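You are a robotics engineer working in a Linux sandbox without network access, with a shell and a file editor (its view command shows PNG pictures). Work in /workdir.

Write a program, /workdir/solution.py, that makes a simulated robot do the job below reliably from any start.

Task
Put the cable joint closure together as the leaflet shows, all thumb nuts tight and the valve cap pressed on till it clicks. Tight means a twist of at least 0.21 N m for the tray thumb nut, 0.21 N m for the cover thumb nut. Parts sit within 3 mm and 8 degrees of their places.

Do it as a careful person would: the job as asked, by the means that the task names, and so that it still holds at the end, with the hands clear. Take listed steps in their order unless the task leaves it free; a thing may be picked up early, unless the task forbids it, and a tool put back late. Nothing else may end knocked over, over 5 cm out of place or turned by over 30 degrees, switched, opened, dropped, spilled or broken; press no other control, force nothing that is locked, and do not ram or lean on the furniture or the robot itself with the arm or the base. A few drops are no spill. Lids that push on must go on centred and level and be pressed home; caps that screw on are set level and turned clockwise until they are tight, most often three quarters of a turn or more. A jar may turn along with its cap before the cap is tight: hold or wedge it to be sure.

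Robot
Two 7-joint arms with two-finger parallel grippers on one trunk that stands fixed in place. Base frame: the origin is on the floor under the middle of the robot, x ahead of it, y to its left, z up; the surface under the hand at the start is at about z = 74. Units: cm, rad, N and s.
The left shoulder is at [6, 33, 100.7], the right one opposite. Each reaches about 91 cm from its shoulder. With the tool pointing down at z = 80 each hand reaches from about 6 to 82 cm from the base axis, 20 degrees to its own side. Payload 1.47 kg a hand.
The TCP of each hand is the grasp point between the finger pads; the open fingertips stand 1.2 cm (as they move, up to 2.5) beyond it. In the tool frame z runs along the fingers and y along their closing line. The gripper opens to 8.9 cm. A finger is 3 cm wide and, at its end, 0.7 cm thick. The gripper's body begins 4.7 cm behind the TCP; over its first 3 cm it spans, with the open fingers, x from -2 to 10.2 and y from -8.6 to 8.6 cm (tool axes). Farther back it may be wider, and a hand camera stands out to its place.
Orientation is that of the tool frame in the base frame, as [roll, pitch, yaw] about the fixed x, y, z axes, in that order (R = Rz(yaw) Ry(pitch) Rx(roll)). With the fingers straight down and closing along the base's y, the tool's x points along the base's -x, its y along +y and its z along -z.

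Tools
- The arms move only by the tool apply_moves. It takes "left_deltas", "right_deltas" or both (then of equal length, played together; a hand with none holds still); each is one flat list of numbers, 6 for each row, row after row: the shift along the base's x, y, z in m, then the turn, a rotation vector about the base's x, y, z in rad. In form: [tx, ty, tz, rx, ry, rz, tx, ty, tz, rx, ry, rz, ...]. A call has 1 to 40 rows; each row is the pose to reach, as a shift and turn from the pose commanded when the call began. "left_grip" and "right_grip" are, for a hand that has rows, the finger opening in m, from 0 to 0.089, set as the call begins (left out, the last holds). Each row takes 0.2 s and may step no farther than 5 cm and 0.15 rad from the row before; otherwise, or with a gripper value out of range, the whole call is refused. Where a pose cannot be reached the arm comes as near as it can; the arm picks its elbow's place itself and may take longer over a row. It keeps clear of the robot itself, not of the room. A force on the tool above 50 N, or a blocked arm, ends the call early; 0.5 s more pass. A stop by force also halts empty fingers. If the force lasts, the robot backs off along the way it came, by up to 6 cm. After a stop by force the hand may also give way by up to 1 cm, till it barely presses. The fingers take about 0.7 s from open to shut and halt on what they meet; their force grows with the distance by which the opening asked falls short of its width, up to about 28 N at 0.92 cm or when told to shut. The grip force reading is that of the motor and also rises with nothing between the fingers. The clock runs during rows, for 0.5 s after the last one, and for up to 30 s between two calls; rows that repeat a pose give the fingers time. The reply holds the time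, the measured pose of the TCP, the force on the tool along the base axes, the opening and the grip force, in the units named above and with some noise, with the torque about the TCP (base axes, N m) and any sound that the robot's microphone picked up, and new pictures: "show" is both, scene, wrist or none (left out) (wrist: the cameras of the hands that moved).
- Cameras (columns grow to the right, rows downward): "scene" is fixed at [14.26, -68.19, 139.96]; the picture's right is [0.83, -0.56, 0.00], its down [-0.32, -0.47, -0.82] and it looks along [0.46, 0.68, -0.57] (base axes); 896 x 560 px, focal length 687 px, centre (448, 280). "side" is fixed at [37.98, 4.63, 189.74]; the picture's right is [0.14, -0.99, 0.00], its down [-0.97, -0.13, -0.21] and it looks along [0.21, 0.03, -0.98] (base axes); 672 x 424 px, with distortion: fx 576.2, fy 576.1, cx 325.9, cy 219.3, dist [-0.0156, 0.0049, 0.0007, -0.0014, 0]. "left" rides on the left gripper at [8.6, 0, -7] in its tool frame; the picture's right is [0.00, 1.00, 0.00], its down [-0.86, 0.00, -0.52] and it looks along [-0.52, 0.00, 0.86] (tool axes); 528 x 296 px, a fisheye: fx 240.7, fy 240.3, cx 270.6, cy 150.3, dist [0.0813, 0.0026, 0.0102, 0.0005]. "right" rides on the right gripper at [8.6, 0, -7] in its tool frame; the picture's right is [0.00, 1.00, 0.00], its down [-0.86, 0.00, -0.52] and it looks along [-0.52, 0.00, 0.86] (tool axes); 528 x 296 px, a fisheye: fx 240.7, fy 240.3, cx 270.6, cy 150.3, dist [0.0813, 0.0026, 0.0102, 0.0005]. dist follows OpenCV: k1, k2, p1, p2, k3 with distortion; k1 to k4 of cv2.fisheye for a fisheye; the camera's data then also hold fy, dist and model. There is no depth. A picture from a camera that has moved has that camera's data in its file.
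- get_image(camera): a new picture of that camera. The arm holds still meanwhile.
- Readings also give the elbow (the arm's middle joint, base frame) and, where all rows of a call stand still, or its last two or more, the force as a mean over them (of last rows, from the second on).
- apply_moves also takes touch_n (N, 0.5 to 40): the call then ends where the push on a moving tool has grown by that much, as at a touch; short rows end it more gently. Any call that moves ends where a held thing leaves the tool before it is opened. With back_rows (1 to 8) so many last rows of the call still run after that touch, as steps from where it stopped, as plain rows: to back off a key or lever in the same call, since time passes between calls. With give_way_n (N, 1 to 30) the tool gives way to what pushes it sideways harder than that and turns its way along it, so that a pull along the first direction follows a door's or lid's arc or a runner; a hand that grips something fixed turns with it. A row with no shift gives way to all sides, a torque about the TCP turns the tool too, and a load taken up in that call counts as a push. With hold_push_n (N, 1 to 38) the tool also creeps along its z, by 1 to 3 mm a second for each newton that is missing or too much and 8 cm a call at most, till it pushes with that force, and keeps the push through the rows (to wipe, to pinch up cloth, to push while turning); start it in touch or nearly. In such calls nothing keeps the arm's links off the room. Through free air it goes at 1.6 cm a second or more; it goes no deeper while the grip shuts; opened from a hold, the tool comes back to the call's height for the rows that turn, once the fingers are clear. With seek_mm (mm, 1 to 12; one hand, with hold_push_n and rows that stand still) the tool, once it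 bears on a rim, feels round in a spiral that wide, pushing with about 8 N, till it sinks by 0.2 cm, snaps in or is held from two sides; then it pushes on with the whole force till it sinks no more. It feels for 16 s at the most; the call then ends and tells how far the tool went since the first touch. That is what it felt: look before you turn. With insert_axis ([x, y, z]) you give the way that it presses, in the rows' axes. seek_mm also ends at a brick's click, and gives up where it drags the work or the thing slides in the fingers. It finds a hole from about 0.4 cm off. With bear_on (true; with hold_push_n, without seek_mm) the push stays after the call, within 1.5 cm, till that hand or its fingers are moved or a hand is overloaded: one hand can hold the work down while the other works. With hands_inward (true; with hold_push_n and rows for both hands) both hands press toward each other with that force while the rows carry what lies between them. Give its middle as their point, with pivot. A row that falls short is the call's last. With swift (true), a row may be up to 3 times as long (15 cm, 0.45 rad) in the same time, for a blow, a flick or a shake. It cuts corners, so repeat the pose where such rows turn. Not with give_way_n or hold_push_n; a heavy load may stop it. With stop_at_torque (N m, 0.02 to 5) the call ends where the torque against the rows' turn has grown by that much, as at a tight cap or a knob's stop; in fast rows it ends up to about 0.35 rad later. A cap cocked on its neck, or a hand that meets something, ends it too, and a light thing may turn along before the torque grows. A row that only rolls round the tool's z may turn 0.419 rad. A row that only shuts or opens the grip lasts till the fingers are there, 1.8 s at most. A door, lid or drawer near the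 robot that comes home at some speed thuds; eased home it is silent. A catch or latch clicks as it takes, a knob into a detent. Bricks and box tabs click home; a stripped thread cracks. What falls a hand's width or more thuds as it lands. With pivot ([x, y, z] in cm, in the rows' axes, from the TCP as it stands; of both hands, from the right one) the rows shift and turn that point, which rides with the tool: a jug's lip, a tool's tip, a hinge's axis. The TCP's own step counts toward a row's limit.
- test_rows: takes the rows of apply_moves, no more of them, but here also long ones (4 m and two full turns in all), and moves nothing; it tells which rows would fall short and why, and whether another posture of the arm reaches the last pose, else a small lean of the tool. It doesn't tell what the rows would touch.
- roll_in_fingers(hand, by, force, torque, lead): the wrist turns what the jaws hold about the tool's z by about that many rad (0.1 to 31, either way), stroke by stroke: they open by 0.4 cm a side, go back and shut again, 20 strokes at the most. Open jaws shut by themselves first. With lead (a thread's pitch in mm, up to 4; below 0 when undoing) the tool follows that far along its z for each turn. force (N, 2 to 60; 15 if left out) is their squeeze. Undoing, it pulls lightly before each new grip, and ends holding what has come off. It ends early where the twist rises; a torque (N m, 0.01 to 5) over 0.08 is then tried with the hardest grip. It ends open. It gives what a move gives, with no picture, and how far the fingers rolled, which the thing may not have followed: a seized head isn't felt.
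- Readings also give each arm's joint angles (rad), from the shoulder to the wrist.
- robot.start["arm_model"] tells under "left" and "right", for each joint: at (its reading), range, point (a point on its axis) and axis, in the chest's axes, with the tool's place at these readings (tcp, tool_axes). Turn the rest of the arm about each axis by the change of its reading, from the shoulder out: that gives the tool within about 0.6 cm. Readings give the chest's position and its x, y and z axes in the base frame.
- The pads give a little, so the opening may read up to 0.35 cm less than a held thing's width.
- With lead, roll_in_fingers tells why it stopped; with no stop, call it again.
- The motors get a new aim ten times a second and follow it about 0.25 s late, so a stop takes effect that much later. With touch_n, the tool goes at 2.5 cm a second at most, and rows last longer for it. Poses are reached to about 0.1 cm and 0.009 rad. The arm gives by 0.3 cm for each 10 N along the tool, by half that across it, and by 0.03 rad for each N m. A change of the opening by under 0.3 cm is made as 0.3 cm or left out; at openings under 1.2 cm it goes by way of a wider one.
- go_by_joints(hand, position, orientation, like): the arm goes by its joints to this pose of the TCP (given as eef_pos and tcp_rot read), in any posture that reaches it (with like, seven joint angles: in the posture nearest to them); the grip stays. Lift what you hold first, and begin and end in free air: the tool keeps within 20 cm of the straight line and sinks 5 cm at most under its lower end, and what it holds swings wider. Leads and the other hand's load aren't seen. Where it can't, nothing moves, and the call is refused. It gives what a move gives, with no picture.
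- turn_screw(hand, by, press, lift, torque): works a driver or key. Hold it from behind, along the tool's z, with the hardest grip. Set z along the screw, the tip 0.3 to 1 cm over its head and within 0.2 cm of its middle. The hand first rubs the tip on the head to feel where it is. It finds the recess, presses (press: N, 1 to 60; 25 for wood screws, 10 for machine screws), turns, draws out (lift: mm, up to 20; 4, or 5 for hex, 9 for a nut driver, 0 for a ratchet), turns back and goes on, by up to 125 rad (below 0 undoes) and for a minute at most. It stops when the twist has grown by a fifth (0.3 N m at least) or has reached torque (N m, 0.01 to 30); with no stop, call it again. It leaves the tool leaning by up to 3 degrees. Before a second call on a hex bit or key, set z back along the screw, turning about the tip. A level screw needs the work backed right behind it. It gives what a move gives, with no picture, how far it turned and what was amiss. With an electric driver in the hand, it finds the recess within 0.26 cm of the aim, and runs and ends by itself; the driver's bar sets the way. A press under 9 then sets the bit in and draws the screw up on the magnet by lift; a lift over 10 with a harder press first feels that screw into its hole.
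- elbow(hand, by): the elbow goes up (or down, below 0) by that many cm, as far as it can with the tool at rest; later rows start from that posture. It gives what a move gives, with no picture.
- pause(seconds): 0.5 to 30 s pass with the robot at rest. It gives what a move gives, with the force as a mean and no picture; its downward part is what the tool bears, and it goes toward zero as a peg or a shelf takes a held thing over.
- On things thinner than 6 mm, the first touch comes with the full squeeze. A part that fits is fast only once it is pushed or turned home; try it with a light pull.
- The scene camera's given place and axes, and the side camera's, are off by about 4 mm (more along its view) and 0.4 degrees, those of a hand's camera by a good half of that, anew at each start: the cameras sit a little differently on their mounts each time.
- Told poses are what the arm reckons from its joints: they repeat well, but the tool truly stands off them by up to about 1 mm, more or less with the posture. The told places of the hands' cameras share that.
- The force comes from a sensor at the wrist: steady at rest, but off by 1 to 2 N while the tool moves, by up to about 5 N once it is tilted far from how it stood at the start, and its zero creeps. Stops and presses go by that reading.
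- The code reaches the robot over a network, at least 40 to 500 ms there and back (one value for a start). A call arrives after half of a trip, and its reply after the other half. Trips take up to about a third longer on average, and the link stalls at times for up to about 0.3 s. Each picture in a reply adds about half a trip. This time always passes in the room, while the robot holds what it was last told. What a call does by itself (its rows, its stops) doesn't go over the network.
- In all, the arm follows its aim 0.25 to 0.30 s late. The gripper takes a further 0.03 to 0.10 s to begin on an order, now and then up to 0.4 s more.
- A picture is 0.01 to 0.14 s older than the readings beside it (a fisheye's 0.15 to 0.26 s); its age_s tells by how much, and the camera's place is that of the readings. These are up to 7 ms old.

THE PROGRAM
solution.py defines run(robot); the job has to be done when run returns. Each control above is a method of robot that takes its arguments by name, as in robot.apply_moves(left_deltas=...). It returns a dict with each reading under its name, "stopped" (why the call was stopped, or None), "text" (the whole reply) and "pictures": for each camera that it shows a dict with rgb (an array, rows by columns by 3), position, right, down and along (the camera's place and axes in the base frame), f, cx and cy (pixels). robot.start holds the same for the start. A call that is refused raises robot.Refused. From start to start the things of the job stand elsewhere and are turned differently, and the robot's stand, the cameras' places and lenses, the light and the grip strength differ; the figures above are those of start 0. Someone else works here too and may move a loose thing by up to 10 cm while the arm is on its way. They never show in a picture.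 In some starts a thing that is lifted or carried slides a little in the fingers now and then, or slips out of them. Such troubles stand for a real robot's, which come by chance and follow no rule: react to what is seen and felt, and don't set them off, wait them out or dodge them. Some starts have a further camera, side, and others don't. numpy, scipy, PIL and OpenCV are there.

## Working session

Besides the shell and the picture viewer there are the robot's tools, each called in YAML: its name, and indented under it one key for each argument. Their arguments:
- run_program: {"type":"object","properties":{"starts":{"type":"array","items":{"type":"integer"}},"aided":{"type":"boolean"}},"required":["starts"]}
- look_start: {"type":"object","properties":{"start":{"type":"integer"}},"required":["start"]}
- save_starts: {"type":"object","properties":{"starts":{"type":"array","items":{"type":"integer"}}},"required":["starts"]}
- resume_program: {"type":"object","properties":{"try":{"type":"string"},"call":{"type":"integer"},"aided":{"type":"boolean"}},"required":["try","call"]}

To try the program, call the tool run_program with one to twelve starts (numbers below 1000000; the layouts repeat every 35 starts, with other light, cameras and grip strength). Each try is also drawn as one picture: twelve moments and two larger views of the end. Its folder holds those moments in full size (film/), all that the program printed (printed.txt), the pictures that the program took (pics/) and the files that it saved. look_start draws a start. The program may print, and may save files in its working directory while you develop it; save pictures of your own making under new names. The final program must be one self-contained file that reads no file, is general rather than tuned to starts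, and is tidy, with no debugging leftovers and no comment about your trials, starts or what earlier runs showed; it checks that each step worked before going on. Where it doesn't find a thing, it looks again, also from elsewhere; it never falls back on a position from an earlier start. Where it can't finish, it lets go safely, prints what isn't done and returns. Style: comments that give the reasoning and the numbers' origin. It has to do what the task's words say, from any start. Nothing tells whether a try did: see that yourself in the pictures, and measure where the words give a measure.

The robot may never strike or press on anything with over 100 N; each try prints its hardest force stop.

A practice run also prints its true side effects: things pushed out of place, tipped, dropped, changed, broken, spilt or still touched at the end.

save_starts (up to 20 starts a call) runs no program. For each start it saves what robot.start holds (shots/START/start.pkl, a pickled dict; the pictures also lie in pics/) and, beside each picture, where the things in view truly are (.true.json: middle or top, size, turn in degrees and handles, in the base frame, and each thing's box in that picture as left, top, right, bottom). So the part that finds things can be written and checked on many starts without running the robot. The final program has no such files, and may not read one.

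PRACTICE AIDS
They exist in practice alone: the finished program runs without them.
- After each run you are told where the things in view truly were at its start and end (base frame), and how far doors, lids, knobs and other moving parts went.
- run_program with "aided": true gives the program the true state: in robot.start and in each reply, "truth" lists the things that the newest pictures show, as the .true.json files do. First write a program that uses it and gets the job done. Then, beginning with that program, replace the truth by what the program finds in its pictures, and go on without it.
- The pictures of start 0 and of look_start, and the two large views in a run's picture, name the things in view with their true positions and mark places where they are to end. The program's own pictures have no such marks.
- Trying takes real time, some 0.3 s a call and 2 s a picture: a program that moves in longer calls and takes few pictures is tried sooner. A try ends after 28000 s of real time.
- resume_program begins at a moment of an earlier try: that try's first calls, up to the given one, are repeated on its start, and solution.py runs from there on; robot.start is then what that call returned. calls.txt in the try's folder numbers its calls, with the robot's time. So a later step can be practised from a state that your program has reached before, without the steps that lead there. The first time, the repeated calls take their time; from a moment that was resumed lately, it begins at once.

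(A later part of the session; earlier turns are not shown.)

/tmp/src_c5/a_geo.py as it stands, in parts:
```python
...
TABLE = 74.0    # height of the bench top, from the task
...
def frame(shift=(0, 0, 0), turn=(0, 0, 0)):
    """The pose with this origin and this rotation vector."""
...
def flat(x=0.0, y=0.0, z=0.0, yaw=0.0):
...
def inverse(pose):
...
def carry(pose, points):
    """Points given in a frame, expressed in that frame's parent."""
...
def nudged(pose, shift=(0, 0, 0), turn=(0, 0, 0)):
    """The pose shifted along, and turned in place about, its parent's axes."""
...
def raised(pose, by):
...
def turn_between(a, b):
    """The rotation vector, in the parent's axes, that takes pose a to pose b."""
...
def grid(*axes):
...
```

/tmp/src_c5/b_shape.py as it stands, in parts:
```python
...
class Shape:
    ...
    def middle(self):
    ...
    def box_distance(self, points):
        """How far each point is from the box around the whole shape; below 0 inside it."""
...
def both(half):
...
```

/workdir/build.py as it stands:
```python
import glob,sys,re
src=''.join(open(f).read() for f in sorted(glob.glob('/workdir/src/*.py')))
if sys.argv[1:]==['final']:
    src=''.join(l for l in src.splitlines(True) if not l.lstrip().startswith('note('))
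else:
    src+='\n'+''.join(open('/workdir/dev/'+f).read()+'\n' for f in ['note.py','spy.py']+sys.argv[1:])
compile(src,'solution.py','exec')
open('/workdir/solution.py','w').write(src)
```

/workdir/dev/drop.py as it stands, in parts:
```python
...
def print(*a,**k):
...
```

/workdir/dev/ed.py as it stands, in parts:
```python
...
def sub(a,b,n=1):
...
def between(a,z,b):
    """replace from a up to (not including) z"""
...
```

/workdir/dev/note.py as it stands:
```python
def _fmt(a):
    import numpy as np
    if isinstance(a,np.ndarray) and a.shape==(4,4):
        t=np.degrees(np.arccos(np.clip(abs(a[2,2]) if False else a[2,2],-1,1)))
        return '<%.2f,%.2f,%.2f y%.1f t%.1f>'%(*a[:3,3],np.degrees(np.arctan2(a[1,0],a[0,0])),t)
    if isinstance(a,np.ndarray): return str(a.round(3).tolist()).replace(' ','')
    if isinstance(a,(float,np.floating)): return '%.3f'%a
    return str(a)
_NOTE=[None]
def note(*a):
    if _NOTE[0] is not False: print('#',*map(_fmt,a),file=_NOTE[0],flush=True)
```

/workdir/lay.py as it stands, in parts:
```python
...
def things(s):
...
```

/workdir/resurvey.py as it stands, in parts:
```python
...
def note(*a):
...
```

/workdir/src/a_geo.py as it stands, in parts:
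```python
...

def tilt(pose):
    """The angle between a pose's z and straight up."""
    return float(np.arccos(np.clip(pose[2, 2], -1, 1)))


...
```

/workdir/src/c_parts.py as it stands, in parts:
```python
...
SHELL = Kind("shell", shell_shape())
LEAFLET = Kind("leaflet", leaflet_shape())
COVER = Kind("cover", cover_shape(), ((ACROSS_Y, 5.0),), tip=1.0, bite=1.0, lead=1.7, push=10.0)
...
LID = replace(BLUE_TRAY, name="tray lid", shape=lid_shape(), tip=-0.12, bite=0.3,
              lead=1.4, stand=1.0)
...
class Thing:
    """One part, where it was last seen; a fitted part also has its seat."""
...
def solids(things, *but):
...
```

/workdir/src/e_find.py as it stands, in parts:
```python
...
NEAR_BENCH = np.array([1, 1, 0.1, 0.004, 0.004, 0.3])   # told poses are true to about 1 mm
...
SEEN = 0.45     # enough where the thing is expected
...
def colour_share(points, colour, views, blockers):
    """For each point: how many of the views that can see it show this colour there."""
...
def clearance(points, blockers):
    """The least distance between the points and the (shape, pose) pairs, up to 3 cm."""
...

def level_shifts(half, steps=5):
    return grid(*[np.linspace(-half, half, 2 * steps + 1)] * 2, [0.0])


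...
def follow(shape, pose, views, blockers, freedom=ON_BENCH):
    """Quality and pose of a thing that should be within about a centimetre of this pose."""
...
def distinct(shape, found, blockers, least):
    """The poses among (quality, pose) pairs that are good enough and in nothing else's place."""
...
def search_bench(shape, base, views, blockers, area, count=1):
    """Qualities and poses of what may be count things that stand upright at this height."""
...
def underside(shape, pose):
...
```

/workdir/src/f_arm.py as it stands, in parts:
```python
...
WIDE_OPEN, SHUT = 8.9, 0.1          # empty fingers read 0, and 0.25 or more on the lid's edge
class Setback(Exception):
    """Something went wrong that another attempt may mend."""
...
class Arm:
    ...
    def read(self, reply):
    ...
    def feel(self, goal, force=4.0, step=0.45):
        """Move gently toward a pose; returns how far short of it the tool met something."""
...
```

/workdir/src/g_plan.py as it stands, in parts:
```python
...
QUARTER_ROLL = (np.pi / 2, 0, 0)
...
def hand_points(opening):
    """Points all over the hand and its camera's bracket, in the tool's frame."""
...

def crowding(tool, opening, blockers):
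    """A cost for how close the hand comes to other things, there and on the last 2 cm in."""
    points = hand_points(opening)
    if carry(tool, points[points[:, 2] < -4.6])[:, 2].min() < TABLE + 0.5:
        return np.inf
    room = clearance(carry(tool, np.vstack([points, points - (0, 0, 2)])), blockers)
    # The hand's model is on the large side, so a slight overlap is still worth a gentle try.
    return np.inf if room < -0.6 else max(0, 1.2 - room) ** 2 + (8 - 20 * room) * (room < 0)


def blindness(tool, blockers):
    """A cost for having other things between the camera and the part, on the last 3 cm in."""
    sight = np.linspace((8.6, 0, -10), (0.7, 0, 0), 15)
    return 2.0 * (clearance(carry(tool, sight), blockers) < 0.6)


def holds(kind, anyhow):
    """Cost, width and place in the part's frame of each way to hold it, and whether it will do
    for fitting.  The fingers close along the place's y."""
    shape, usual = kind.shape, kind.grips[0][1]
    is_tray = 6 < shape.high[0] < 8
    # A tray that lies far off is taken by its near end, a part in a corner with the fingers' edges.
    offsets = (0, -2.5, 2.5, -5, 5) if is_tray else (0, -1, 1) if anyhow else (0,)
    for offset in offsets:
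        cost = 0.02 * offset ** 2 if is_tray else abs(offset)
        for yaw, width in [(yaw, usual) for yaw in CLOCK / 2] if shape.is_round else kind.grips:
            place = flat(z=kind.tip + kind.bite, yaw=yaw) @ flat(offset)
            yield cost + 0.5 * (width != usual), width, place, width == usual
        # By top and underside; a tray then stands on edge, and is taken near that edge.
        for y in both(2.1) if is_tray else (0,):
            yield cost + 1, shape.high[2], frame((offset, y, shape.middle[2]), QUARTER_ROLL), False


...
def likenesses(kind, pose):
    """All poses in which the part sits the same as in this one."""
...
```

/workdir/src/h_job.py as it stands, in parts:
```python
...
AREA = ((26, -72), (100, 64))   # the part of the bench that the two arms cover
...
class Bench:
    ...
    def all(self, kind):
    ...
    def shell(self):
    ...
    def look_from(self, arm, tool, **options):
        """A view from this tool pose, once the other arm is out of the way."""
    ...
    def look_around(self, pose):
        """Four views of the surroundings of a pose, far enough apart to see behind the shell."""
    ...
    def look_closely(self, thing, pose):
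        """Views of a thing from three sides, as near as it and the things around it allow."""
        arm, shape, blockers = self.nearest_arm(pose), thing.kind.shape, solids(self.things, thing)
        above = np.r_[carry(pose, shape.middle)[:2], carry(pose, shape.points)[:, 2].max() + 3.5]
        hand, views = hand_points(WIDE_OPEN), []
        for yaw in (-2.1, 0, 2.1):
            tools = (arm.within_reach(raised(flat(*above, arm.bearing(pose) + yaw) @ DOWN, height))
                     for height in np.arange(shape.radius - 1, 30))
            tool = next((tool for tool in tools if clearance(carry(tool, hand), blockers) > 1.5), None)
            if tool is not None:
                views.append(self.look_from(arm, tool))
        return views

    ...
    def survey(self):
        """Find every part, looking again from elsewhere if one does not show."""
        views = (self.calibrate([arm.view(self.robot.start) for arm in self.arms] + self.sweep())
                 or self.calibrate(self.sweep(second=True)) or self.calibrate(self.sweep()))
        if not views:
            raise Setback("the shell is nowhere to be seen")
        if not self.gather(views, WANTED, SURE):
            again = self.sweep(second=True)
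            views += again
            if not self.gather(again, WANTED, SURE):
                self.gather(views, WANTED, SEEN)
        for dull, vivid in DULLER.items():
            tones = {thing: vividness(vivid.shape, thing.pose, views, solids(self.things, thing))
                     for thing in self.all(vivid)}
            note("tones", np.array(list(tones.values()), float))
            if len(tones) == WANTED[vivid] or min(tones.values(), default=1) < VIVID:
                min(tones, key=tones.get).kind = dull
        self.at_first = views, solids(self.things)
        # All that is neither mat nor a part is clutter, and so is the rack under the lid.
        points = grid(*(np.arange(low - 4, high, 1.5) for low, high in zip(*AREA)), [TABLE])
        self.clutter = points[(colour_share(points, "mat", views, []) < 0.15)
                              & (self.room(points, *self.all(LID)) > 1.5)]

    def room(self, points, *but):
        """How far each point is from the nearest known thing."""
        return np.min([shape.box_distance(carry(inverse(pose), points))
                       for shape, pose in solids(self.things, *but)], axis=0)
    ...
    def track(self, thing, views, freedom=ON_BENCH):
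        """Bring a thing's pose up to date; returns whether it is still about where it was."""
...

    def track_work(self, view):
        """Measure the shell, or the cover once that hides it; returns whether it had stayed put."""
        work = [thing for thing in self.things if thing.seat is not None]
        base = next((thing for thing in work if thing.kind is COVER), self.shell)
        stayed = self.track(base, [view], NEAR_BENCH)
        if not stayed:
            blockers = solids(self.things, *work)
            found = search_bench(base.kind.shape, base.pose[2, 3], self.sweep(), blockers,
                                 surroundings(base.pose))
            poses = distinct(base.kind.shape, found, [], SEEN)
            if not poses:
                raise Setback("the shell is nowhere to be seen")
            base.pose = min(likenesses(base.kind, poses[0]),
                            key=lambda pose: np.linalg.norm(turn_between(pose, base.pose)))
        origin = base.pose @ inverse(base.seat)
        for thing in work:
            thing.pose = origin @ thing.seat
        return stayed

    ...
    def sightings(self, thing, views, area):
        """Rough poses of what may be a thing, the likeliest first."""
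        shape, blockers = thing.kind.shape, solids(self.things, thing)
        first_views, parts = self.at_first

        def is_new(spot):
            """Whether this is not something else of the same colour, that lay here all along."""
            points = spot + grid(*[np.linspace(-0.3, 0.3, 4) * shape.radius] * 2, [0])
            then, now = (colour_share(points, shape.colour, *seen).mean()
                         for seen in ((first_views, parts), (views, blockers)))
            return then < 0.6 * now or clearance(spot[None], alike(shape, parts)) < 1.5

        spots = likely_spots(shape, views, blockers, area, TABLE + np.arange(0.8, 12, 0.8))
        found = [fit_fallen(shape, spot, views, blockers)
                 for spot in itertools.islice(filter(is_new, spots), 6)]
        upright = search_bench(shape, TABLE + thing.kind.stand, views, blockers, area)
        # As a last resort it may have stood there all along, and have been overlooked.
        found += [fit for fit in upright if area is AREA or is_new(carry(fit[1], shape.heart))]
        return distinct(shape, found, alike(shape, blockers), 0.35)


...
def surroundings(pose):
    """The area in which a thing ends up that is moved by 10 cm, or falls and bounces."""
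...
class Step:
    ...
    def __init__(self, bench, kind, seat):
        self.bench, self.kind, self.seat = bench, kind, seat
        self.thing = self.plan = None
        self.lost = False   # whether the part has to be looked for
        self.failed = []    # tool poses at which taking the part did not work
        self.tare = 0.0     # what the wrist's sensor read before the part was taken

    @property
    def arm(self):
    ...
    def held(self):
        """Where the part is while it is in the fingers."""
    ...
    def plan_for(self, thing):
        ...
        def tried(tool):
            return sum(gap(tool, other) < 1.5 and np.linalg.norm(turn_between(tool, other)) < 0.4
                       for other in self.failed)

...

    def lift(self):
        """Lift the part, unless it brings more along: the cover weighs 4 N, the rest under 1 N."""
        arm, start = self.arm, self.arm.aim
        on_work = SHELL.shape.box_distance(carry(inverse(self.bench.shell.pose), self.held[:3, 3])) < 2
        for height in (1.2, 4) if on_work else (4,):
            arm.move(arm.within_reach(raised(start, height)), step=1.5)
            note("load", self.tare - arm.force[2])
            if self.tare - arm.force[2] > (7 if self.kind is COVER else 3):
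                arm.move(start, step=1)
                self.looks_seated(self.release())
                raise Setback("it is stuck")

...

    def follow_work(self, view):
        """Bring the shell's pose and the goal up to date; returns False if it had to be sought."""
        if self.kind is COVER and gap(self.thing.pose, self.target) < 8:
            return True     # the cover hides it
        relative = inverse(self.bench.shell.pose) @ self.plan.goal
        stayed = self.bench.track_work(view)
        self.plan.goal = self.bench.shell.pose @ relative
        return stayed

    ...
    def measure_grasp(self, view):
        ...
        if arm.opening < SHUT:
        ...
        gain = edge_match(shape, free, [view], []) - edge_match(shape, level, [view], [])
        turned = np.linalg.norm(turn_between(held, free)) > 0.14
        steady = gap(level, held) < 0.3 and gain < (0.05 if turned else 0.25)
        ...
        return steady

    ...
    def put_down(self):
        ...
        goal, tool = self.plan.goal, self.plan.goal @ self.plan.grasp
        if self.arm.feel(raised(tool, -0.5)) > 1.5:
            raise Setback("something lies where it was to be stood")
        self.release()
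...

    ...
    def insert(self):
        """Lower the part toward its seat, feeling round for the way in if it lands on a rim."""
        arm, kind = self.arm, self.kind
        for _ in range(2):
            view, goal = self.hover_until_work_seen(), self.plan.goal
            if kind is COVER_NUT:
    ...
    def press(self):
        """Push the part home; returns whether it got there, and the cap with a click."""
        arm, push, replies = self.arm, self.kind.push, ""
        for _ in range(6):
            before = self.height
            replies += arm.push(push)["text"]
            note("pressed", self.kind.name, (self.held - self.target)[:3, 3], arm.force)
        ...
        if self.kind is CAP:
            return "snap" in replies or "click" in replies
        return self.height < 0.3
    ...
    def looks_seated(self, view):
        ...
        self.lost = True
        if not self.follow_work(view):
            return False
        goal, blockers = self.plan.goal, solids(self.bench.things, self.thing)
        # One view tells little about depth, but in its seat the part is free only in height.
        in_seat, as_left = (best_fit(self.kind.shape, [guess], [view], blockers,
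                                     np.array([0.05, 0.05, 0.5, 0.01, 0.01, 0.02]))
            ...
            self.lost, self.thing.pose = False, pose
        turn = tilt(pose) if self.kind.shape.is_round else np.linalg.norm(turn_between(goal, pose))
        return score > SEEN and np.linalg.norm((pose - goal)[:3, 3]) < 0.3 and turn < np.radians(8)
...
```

```bash
cd /workdir; python3 - <<'E'
import re,glob,numpy as np
S=[];big=[]
for d in sorted(glob.glob('runs/009_*')+glob.glob('runs/01[5678]_*')):
    last={}
    for l in open(d+'/trace.txt'):
        m=re.match(r'(\d+) t=',l)
        if m: n=int(m[1])
        m=re.match(r'# track (shell|cover) ([\d.]+) <(.*?),(.*?),(.*?) y(\S+) t(\S+)> \[(.*?),(.*?),',l)
        if m:
            yaw=float(m[6]); dy=abs(yaw-last.get(m[1],yaw)); last[m[1]]=yaw
            sh=np.hypot(float(m[8]),float(m[9]))
            if m[1]=='cover' and float(m[5])<76: last.pop('cover'); continue
            S.append((m[1]=='cover',float(m[2]),sh,dy))
            if sh+0.27*dy>0.45 or float(m[2])<0.66: big.append((d[5:],n,m[1],float(m[2]),round(sh,2),round(dy,1)))
S=np.array(S)
for c in (0,1):
    s=S[S[:,0]==c]; print(len(s),'score',np.percentile(s[:,1],[1,5,25,50]),'shift',np.percentile(s[:,2],[50,90,97,99]),'yaw',np.percentile(s[:,3],[50,90,97,99]))
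for b in big: print(b)
E
```

```text
311 score [0.2243 0.605  0.7765 0.811 ] shift [0.05208647 0.2100976  1.69141045 2.10489393] yaw [0.1  0.4  1.57 4.36]
81 score [0.5462 0.579  0.694  0.727 ] shift [0.07072482 0.22686119 0.36962788 0.42581516] yaw [1.0000e-01 5.0000e-01 4.5880e+01 1.9026e+02]
('009_start103', 205, 'shell', 0.169, np.float64(1.74), 0.3)
('009_start104', 166, 'shell', 0.801, np.float64(0.96), 0.0)
('009_start104', 184, 'shell', 0.847, np.float64(0.92), 0.1)
('009_start104', 290, 'shell', 0.14, np.float64(0.07), 0.7)
('009_start109', 124, 'shell', 0.825, np.float64(0.63), 0.0)
('009_start109', 130, 'shell', 0.832, np.float64(0.63), 0.0)
('009_start109', 229, 'shell', 0.245, np.float64(0.2), 0.0)
('009_start111', 202, 'shell', 0.264, np.float64(1.77), 0.6)
('015_start210', 294, 'cover', 0.641, np.float64(0.05), 0.2)
('016_start214', 258, 'shell', 0.403, np.float64(1.53), 1.4)
('016_start214', 270, 'shell', 0.733, np.float64(0.07), 5.2)
('016_start214', 423, 'shell', 0.118, np.float64(1.13), 2.5)
('016_start214', 436, 'shell', 0.837, np.float64(0.07), 14.9)
('016_start214', 1038, 'shell', 0.445, np.float64(2.32), 1.0)
('016_start214', 1059, 'shell', 0.349, np.float64(1.48), 1.5)
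('016_start214', 1080, 'shell', 0.422, np.float64(2.03), 0.7)
('016_start214', 1101, 'shell', 0.322, np.float64(1.69), 1.0)
('016_start214', 1122, 'shell', 0.309, np.float64(2.37), 1.4)
('016_start214', 1144, 'shell', 0.519, np.float64(1.59), 2.6)
('016_start214', 1151, 'shell', 0.674, np.float64(1.88), 3.1)
('016_start214', 1185, 'shell', 0.538, np.float64(0.02), 0.0)
('016_start215', 290, 'shell', 0.763, np.float64(1.04), 4.4)
('016_start216', 1088, 'shell', 0.222, np.float64(2.11), 0.0)
('016_start216', 1099, 'shell', 0.594, np.float64(0.21), 10.1)
('016_start216', 1104, 'shell', 0.616, np.float64(0.24), 1.6)
('016_start216', 1334, 'shell', 0.482, np.float64(2.22), 0.3)
('016_start216', 1342, 'shell', 0.674, np.float64(0.81), 2.2)
('016_start216', 1350, 'shell', 0.65, np.float64(0.7), 0.0)
('018_start218', 119, 'cover', 0.731, np.float64(0.08), 24.4)
('018_start218', 221, 'cover', 0.752, np.float64(0.54), 1.3)
('018_start221', 75, 'cover', 0.799, np.float64(0.4), 233.3)
('018_start223', 262, 'shell', 0.71, np.float64(1.89), 4.0)
('018_start223', 331, 'shell', 0.741, np.float64(1.69), 0.0)
('018_start224', 76, 'cover', 0.535, np.float64(0.19), 179.5)
('018_start224', 85, 'cover', 0.549, np.float64(0.18), 0.6)
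('018_start224', 94, 'cover', 0.591, np.float64(0.16), 0.0)
('018_start224', 103, 'cover', 0.565, np.float64(0.02), 0.3)
('018_start224', 112, 'cover', 0.58, np.float64(0.02), 0.0)
('018_start224', 121, 'cover', 0.577, np.float64(0.1), 0.3)
('018_start224', 129, 'cover', 0.579, np.float64(0.03), 0.1)
('018_start224', 138, 'cover', 0.629, np.float64(0.01), 0.0)
('018_start227', 93, 'cover', 0.787, np.float64(0.18), 60.2)
('018_start227', 251, 'cover', 0.719, np.float64(0.39), 1.7)
```

```bash
cd /workdir; cp -r src /tmp/src_c6; cat dev/ed.py; python3 - <<'E'
exec(open('/workdir/dev/ed.py').read())
sub('''def level_shifts(half''','''def hindrance(points, way, blockers, grown):
    """How far points that come along this direction have gone past the first thing in their way."""
    depth, eye = 0.0, points.mean(0) - 1000 * np.array(way)     # from 10 m the rays are parallel
    for shape, pose in blockers:
        local = carry(inverse(pose), points)
        local = local[shape.box_distance(local) < 3]
        if len(local):
            entry = shape.entry(carry(inverse(pose), eye), local, grown).min()
            depth = max(depth, 1000 * (1 - entry))
    return depth


def level_shifts(half''')
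between('''def crowding(tool''','''def blindness''','''def crowding(tool, opening, blockers):
    """A cost for how close the hand comes to other things; inf if they bar its way in."""
    hand = hand_points(opening)
    points = carry(tool, hand)
    # The hand's model is on the large side, so an overlap of 2 mm is still worth a gentle try.
    if (points[hand[:, 2] < -4.6, 2].min() < TABLE + 0.5
            or hindrance(points, tool[:3, 2], blockers, -0.2) > 0.3):
        return np.inf
    room = clearance(points, blockers)
    return max(0, 1.2 - room) ** 2 + (8 - 20 * room) * (room < 0)


''')
sub('''        # By top and underside; a tray then stands on edge, and is taken near that edge.
        for y in both(2.1) if is_tray else (0,):
            yield cost + 1, shape.high[2], frame((offset, y, shape.middle[2]), QUARTER_ROLL), False
''','''        # By top and underside.  A tray then stands on edge; against a wall, only that edge is free.
        for y in both(2.1) + both(2.7) if is_tray else (0,):
            place = frame((offset, y, shape.middle[2]), QUARTER_ROLL)
            yield cost + (3 if abs(y) > 2.5 else 1), shape.high[2], place, False
''')
sub('''views.append(self.look_from(arm, tool))''','''views.append(self.look_from(arm, tool, opening=WIDE_OPEN))''')
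sub('''        self.at_first = views, solids(self.things)
        # All that is neither mat nor a part is clutter, and so is the rack under the lid.
        points = grid(*(np.arange(low - 4, high, 1.5) for low, high in zip(*AREA)), [TABLE])
        self.clutter = points[(colour_share(points, "mat", views, []) < 0.15)
                              & (self.room(points, *self.all(LID)) > 1.5)]
''','''        self.at_first = views, solids(self.things)
        # All that is neither mat nor a part is clutter, and so is the rack under the lid.
        points = grid(*(np.arange(low - 4, high, 1.5) for low, high in zip(*AREA)), [TABLE])
        is_mat = colour_share(points, "mat", views, []) > 0.15
        self.clutter = points[~is_mat & (self.room(points, *self.all(LID)) > 1.5)]
        # The next workplace has a leaflet too: at the back, from 11 cm beyond the mat's right edge.
        edge = np.percentile(points[is_mat, 1], 1)
        self.things.append(Thing(LEAFLET, flat(66, edge - 11 - LEAFLET.shape.high[1], TABLE)))
''')
between('''    def track_work(self''','''            poses = distinct(base.kind.shape''','''    def track_work(self, views):
        """Measure the shell, or the cover once that hides it; returns whether it had stayed put.

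        After a real move, one view may show it at a wrong place along its length.  So it is then
        sought afresh, and also if no view is given.
        """
        work = [thing for thing in self.things if thing.seat is not None]
        base = next((thing for thing in work if thing.kind is COVER), self.shell)
        shape, last = base.kind.shape, base.pose
        stayed = (self.track(base, views, NEAR_BENCH)
                  and abs(carry(base.pose, shape.points) - carry(last, shape.points)).max() < 0.8)
        if not stayed:
            found = search_bench(shape, last[2, 3], self.look_around(last),
                                 solids(self.things, *work), surroundings(last))
''')
sub('''distinct(base.kind.shape, found''','''distinct(shape, found''')
sub('''turn_between(pose, base.pose)))''','''turn_between(pose, last)))''')
sub('''    def follow_work(self, view):''','''    def follow_work(self, *views):''')
sub('''self.bench.track_work(view)''','''self.bench.track_work(views)''')
sub('''        on_work = SHELL.shape.box_distance(carry(inverse(self.bench.shell.pose), self.held[:3, 3])) < 2
        for height in (1.2, 4) if on_work else (4,):
''','''        at_work = SHELL.shape.box_distance((inverse(self.bench.shell.pose) @ self.held)[:3, 3]) < 2
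        if at_work and underside(self.kind.shape, self.held) < TABLE + 0.4:
            start = nudged(start, self.way_out())
        for height in (1.2, 4) if at_work else (4,):
''')
sub('''    def lift(self):''','''    def way_out(self):
        """The least shift that brings the held part out from under the shell's flange."""
        points = carry(self.held, self.kind.shape.points)
        blockers = solids(self.bench.things, self.thing)
        return min(level_shifts(4, 4), key=lambda shift: (
            hindrance(points + shift, (0, 0, -1), blockers, 0.3) > 1, np.linalg.norm(shift)))

    def lift(self):''')
sub('''        if self.arm.feel(raised(tool, -0.5)) > 1.5:
''','''        # One that has swung round in the fingers may hang lower than is known.
        if self.arm.feel(raised(tool, -0.5)) > 1.5 and not self.lost:
''')
sub('''        arm, kind = self.arm, self.kind
        for _ in range(2):
''','''        arm, kind, self.sounds = self.arm, self.kind, ""
        for again in (False, True):
            if again:
                self.lift()
                self.follow_work()
''')
sub('''        arm, push, replies = self.arm, self.kind.push, ""''','''        arm, push = self.arm, self.kind.push''')
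sub('''replies += arm''','''self.sounds += arm''')
sub('''"snap" in replies or "click" in replies''','''"snap" in self.sounds or "click" in self.sounds''')
sub('''before the part was taken
''','''before the part was taken
        self.sounds = ""    # the replies to all presses since it was put on its seat
''')
sub('''        if not self.follow_work(view):
            return False
        goal, blockers''','''        if not self.follow_work(view):
            view = self.bench.look_from(self.arm, self.plan.goal @ self.plan.grasp @ flat(z=-7))
            if not self.follow_work(view):
                return False
        goal, blockers''')
E
grep -n "def blindness" -A3 src/g_plan.py; sed -n '/def track_work/,/def find_again/p' src/h_job.py; cat plan.py
```

```text
import glob
def sub(a,b,n=1):
    hits=[f for f in glob.glob('/workdir/src/*.py') if a in open(f).read()]
    c=sum(open(f).read().count(a) for f in hits)
    if c==0 or (n and c!=n): print('!! EDIT FAILED',c,a[:70].replace('\n','|')); return
    for f in hits:
        s=open(f).read().replace(a,b); open(f,'w').write(s)
def between(a,z,b):
    """replace from a up to (not including) z"""
    hits=[f for f in glob.glob('/workdir/src/*.py') if a in open(f).read()]
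    if len(hits)!=1: print('!! EDIT FAILED',len(hits),a[:70]); return
    s=open(hits[0]).read(); i=s.index(a); j=s.index(z,i+len(a)) if z else len(s); open(hits[0],'w').write(s[:i]+b+s[j:])
46:def blindness(tool, blockers):
47-    """A cost for having other things between the camera and the part, on the last 3 cm in."""
48-    sight = np.linspace((8.6, 0, -10), (0.7, 0, 0), 15)
49-    return 2.0 * (clearance(carry(tool, sight), blockers) < 0.6)
    def track_work(self, views):
        """Measure the shell, or the cover once that hides it; returns whether it had stayed put.

        After a real move, one view may show it at a wrong place along its length.  So it is then
        sought afresh, and also if no view is given.
        """
        work = [thing for thing in self.things if thing.seat is not None]
        base = next((thing for thing in work if thing.kind is COVER), self.shell)
        shape, last = base.kind.shape, base.pose
        stayed = (self.track(base, views, NEAR_BENCH)
                  and abs(carry(base.pose, shape.points) - carry(last, shape.points)).max() < 0.8)
        if not stayed:
            found = search_bench(shape, last[2, 3], self.look_around(last),
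                                 solids(self.things, *work), surroundings(last))
            poses = distinct(shape, found, [], SEEN)
            if not poses:
                raise Setback("the shell is nowhere to be seen")
            base.pose = min(likenesses(base.kind, poses[0]),
                            key=lambda pose: np.linalg.norm(turn_between(pose, last)))
        origin = base.pose @ inverse(base.seat)
        for thing in work:
            thing.pose = origin @ thing.seat
        return stayed

    def find_again(self, thing):
# planner dry run on the surveyed layouts
exec(open('/workdir/dev/lib.py').read())
import lay
class R:
    start=lay.start(0)
    class Refused(Exception): pass
def bench_of(d):
    S=pickle.load(open(d+'/survey.pkl','rb')); b=Bench(R); b.things=thingsof(S); b.clutter=S['clutter']
    b.all(LEAFLET)[0].pose=pickle.load(open(d+'/leaf.pkl','rb'))
    if not b.all(TRAY_NUT): b.all(COVER_NUT)[0].kind=TRAY_NUT
    return b
DIRS=sorted(glob.glob('/workdir/runs/01[234]_start*'))
if __name__=='__main__':
  for d in DIRS[int(sys.argv[1])::2]:
    b=bench_of(d); t0=time.time(); out=[]
    for k,seat in STEPS:
        st=Step(b,k,seat); loose=[t for t in b.all(k) if t.seat is None]
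        (c,p),t=min(((st.plan_for(t),t) for t in loose),key=lambda x:x[0][0])
        if p is None: out.append(k.name+':NONE')
        elif not p.fits or c>3.6:
            room=clearance(carry(t.pose@p.pick,hand_points(p.width+2*p.air)),solids(b.things,t))
            out.append('%s:%.1f%s%d%s(r%.1f)'%(k.name[:7],c,'F' if p.fits else 'S',round(180-np.degrees(tilt(t.pose@p.pick))),'' if np.allclose(p.pick,p.grasp) else 'skew',room))
        t.seat=seat; t.pose=st.target
    print('%02d'%(int(d[-3:])%35),'%.0fs'%(time.time()-t0),*out,flush=True)
```

```bash
cd /workdir; python3 - <<'E'
exec(open('/workdir/dev/ed.py').read())
between('''        shape, last = base.kind.shape, base.pose''','''        origin = base.pose''','''        shape, last, loose = base.kind.shape, base.pose, solids(self.things, *work)
        score, pose = follow(shape, last, views, solids(self.things, base), NEAR_BENCH)
        note("track", base.kind.name, score, pose, pose[:3, 3] - last[:3, 3])
        stayed = score > SEEN and abs(carry(pose - last, shape.points)).max() < 0.8
        if not stayed:
            views = self.look_around(last)
            found = search_bench(shape, last[2, 3], views, loose, surroundings(last))
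            poses = distinct(shape, found, [], SEEN)
            if not poses:
                raise Setback("the shell is nowhere to be seen")
            pose = min(likenesses(base.kind, poses[0]), key=lambda pose: angle_between(pose, last))
''')
sub('''        origin = base.pose @ inverse(base.seat)
        for thing in work:
            thing.pose = origin @ thing.seat
''','''        for thing in work:
            thing.pose = pose @ inverse(base.seat) @ thing.seat
''')
sub('''def tilt(pose):''','''def angle_between(a, b):
    return float(np.linalg.norm(turn_between(a, b)))


def tilt(pose):''')
sub('np.linalg.norm(turn_between(tool, other))','angle_between(tool, other)')
sub('np.linalg.norm(turn_between(held, free))','angle_between(held, free)')
sub('np.linalg.norm(turn_between(goal, pose))','angle_between(goal, pose)')
s=open('plan.py').read()
s=s.replace("    return b\n","    E=[-41.5,-56.5,-56.5,-46,-46,-41.5,-46,-61,-41.5,-46,-61,-61,-56.5,-52,-52,-41.5,-56.5,-41.5,-56.5,-46,-52,-61,-61,-52,-56.5,-52,-56.5,-61,-56.5,-61,-52,-46,-50.5,-46,-61]\n    b.things.append(Thing(LEAFLET,flat(66,E[int(d[-3:])%35]-32.15,TABLE)))\n    return b\n",1)
open('plan.py','w').write(s)
E
export OMP_NUM_THREADS=1; (timeout 560 python3 plan.py 0 > /tmp/p0.txt 2>&1 &  timeout 560 python3 plan.py 1 > /tmp/p1.txt 2>&1; wait); cat /tmp/p0.txt /tmp/p1.txt | grep -v '^#' | sort | cut -c1-250
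```

```text
00 17s tray th:3.8S15(r0.9) cover t:3.1S15(r3.0)
01 14s
02 12s
03 13s blankin:8.1S27skew(r1.3)
04 22s tray th:3.4S15(r1.2) cover t:3.2S15(r1.7)
05 17s cartrid:4.4S30(r3.0) tray th:4.2S30(r3.0) cover t:2.9S0(r3.0)
06 12s
07 21s cover t:3.3S15(r1.4)
08 16s cover t:4.3S30(r1.6)
09 14s cover t:2.9S0(r3.0)
10 12s
11 16s cover t:4.5S30(r2.1)
12 15s blankin:7.6S23skew(r1.9)
13 12s tray th:3.2S15(r3.0)
14 16s blankin:4.8S30(r2.4) cartrid:6.1S45(r3.0)
15 19s cover t:3.2S15(r1.0)
16 14s
17 12s
18 19s cover t:3.6S15(r0.8)
19 12s
20 12s
21 14s earth l:3.7S15(r2.1)
22 17s cover t:3.3S15(r1.4)
23 11s
24 21s earth l:4.1S15(r2.4) cover t:3.2S15(r1.9)
25 16s earth l:5.2S30(r3.0)
26 16s cable s:4.9S30(r1.7) tray th:3.2S15(r1.3)
27 15s
28 14s
29 19s cover t:3.1S15(r1.3)
30 11s
31 15s cover t:2.9S0(r3.0)
32 11s
33 12s
34 18s blankin:5.4S30(r1.4) cover t:3.1S15(r1.6)
```

```bash
cd /workdir; python3 build.py; export OMP_NUM_THREADS=1; (M=0 timeout 550 python3 mock.py 009_start111 shell:45 steps:0,1,4,6 > /tmp/m0.txt 2>&1 & M=0 timeout 550 python3 mock.py 009_start111 steps:12,13,17 > /tmp/m1.txt 2>&1; wait); for f in /tmp/m0.txt /tmp/m1.txt; do grep -v '^#' $f | tail -12 | cut -c1-200; done
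```

```text
EVENT ['shell', '45']
off: [] unused [['steps', '0,1,4,6']]
off: [] unused [['steps', '12,13,17']]
```

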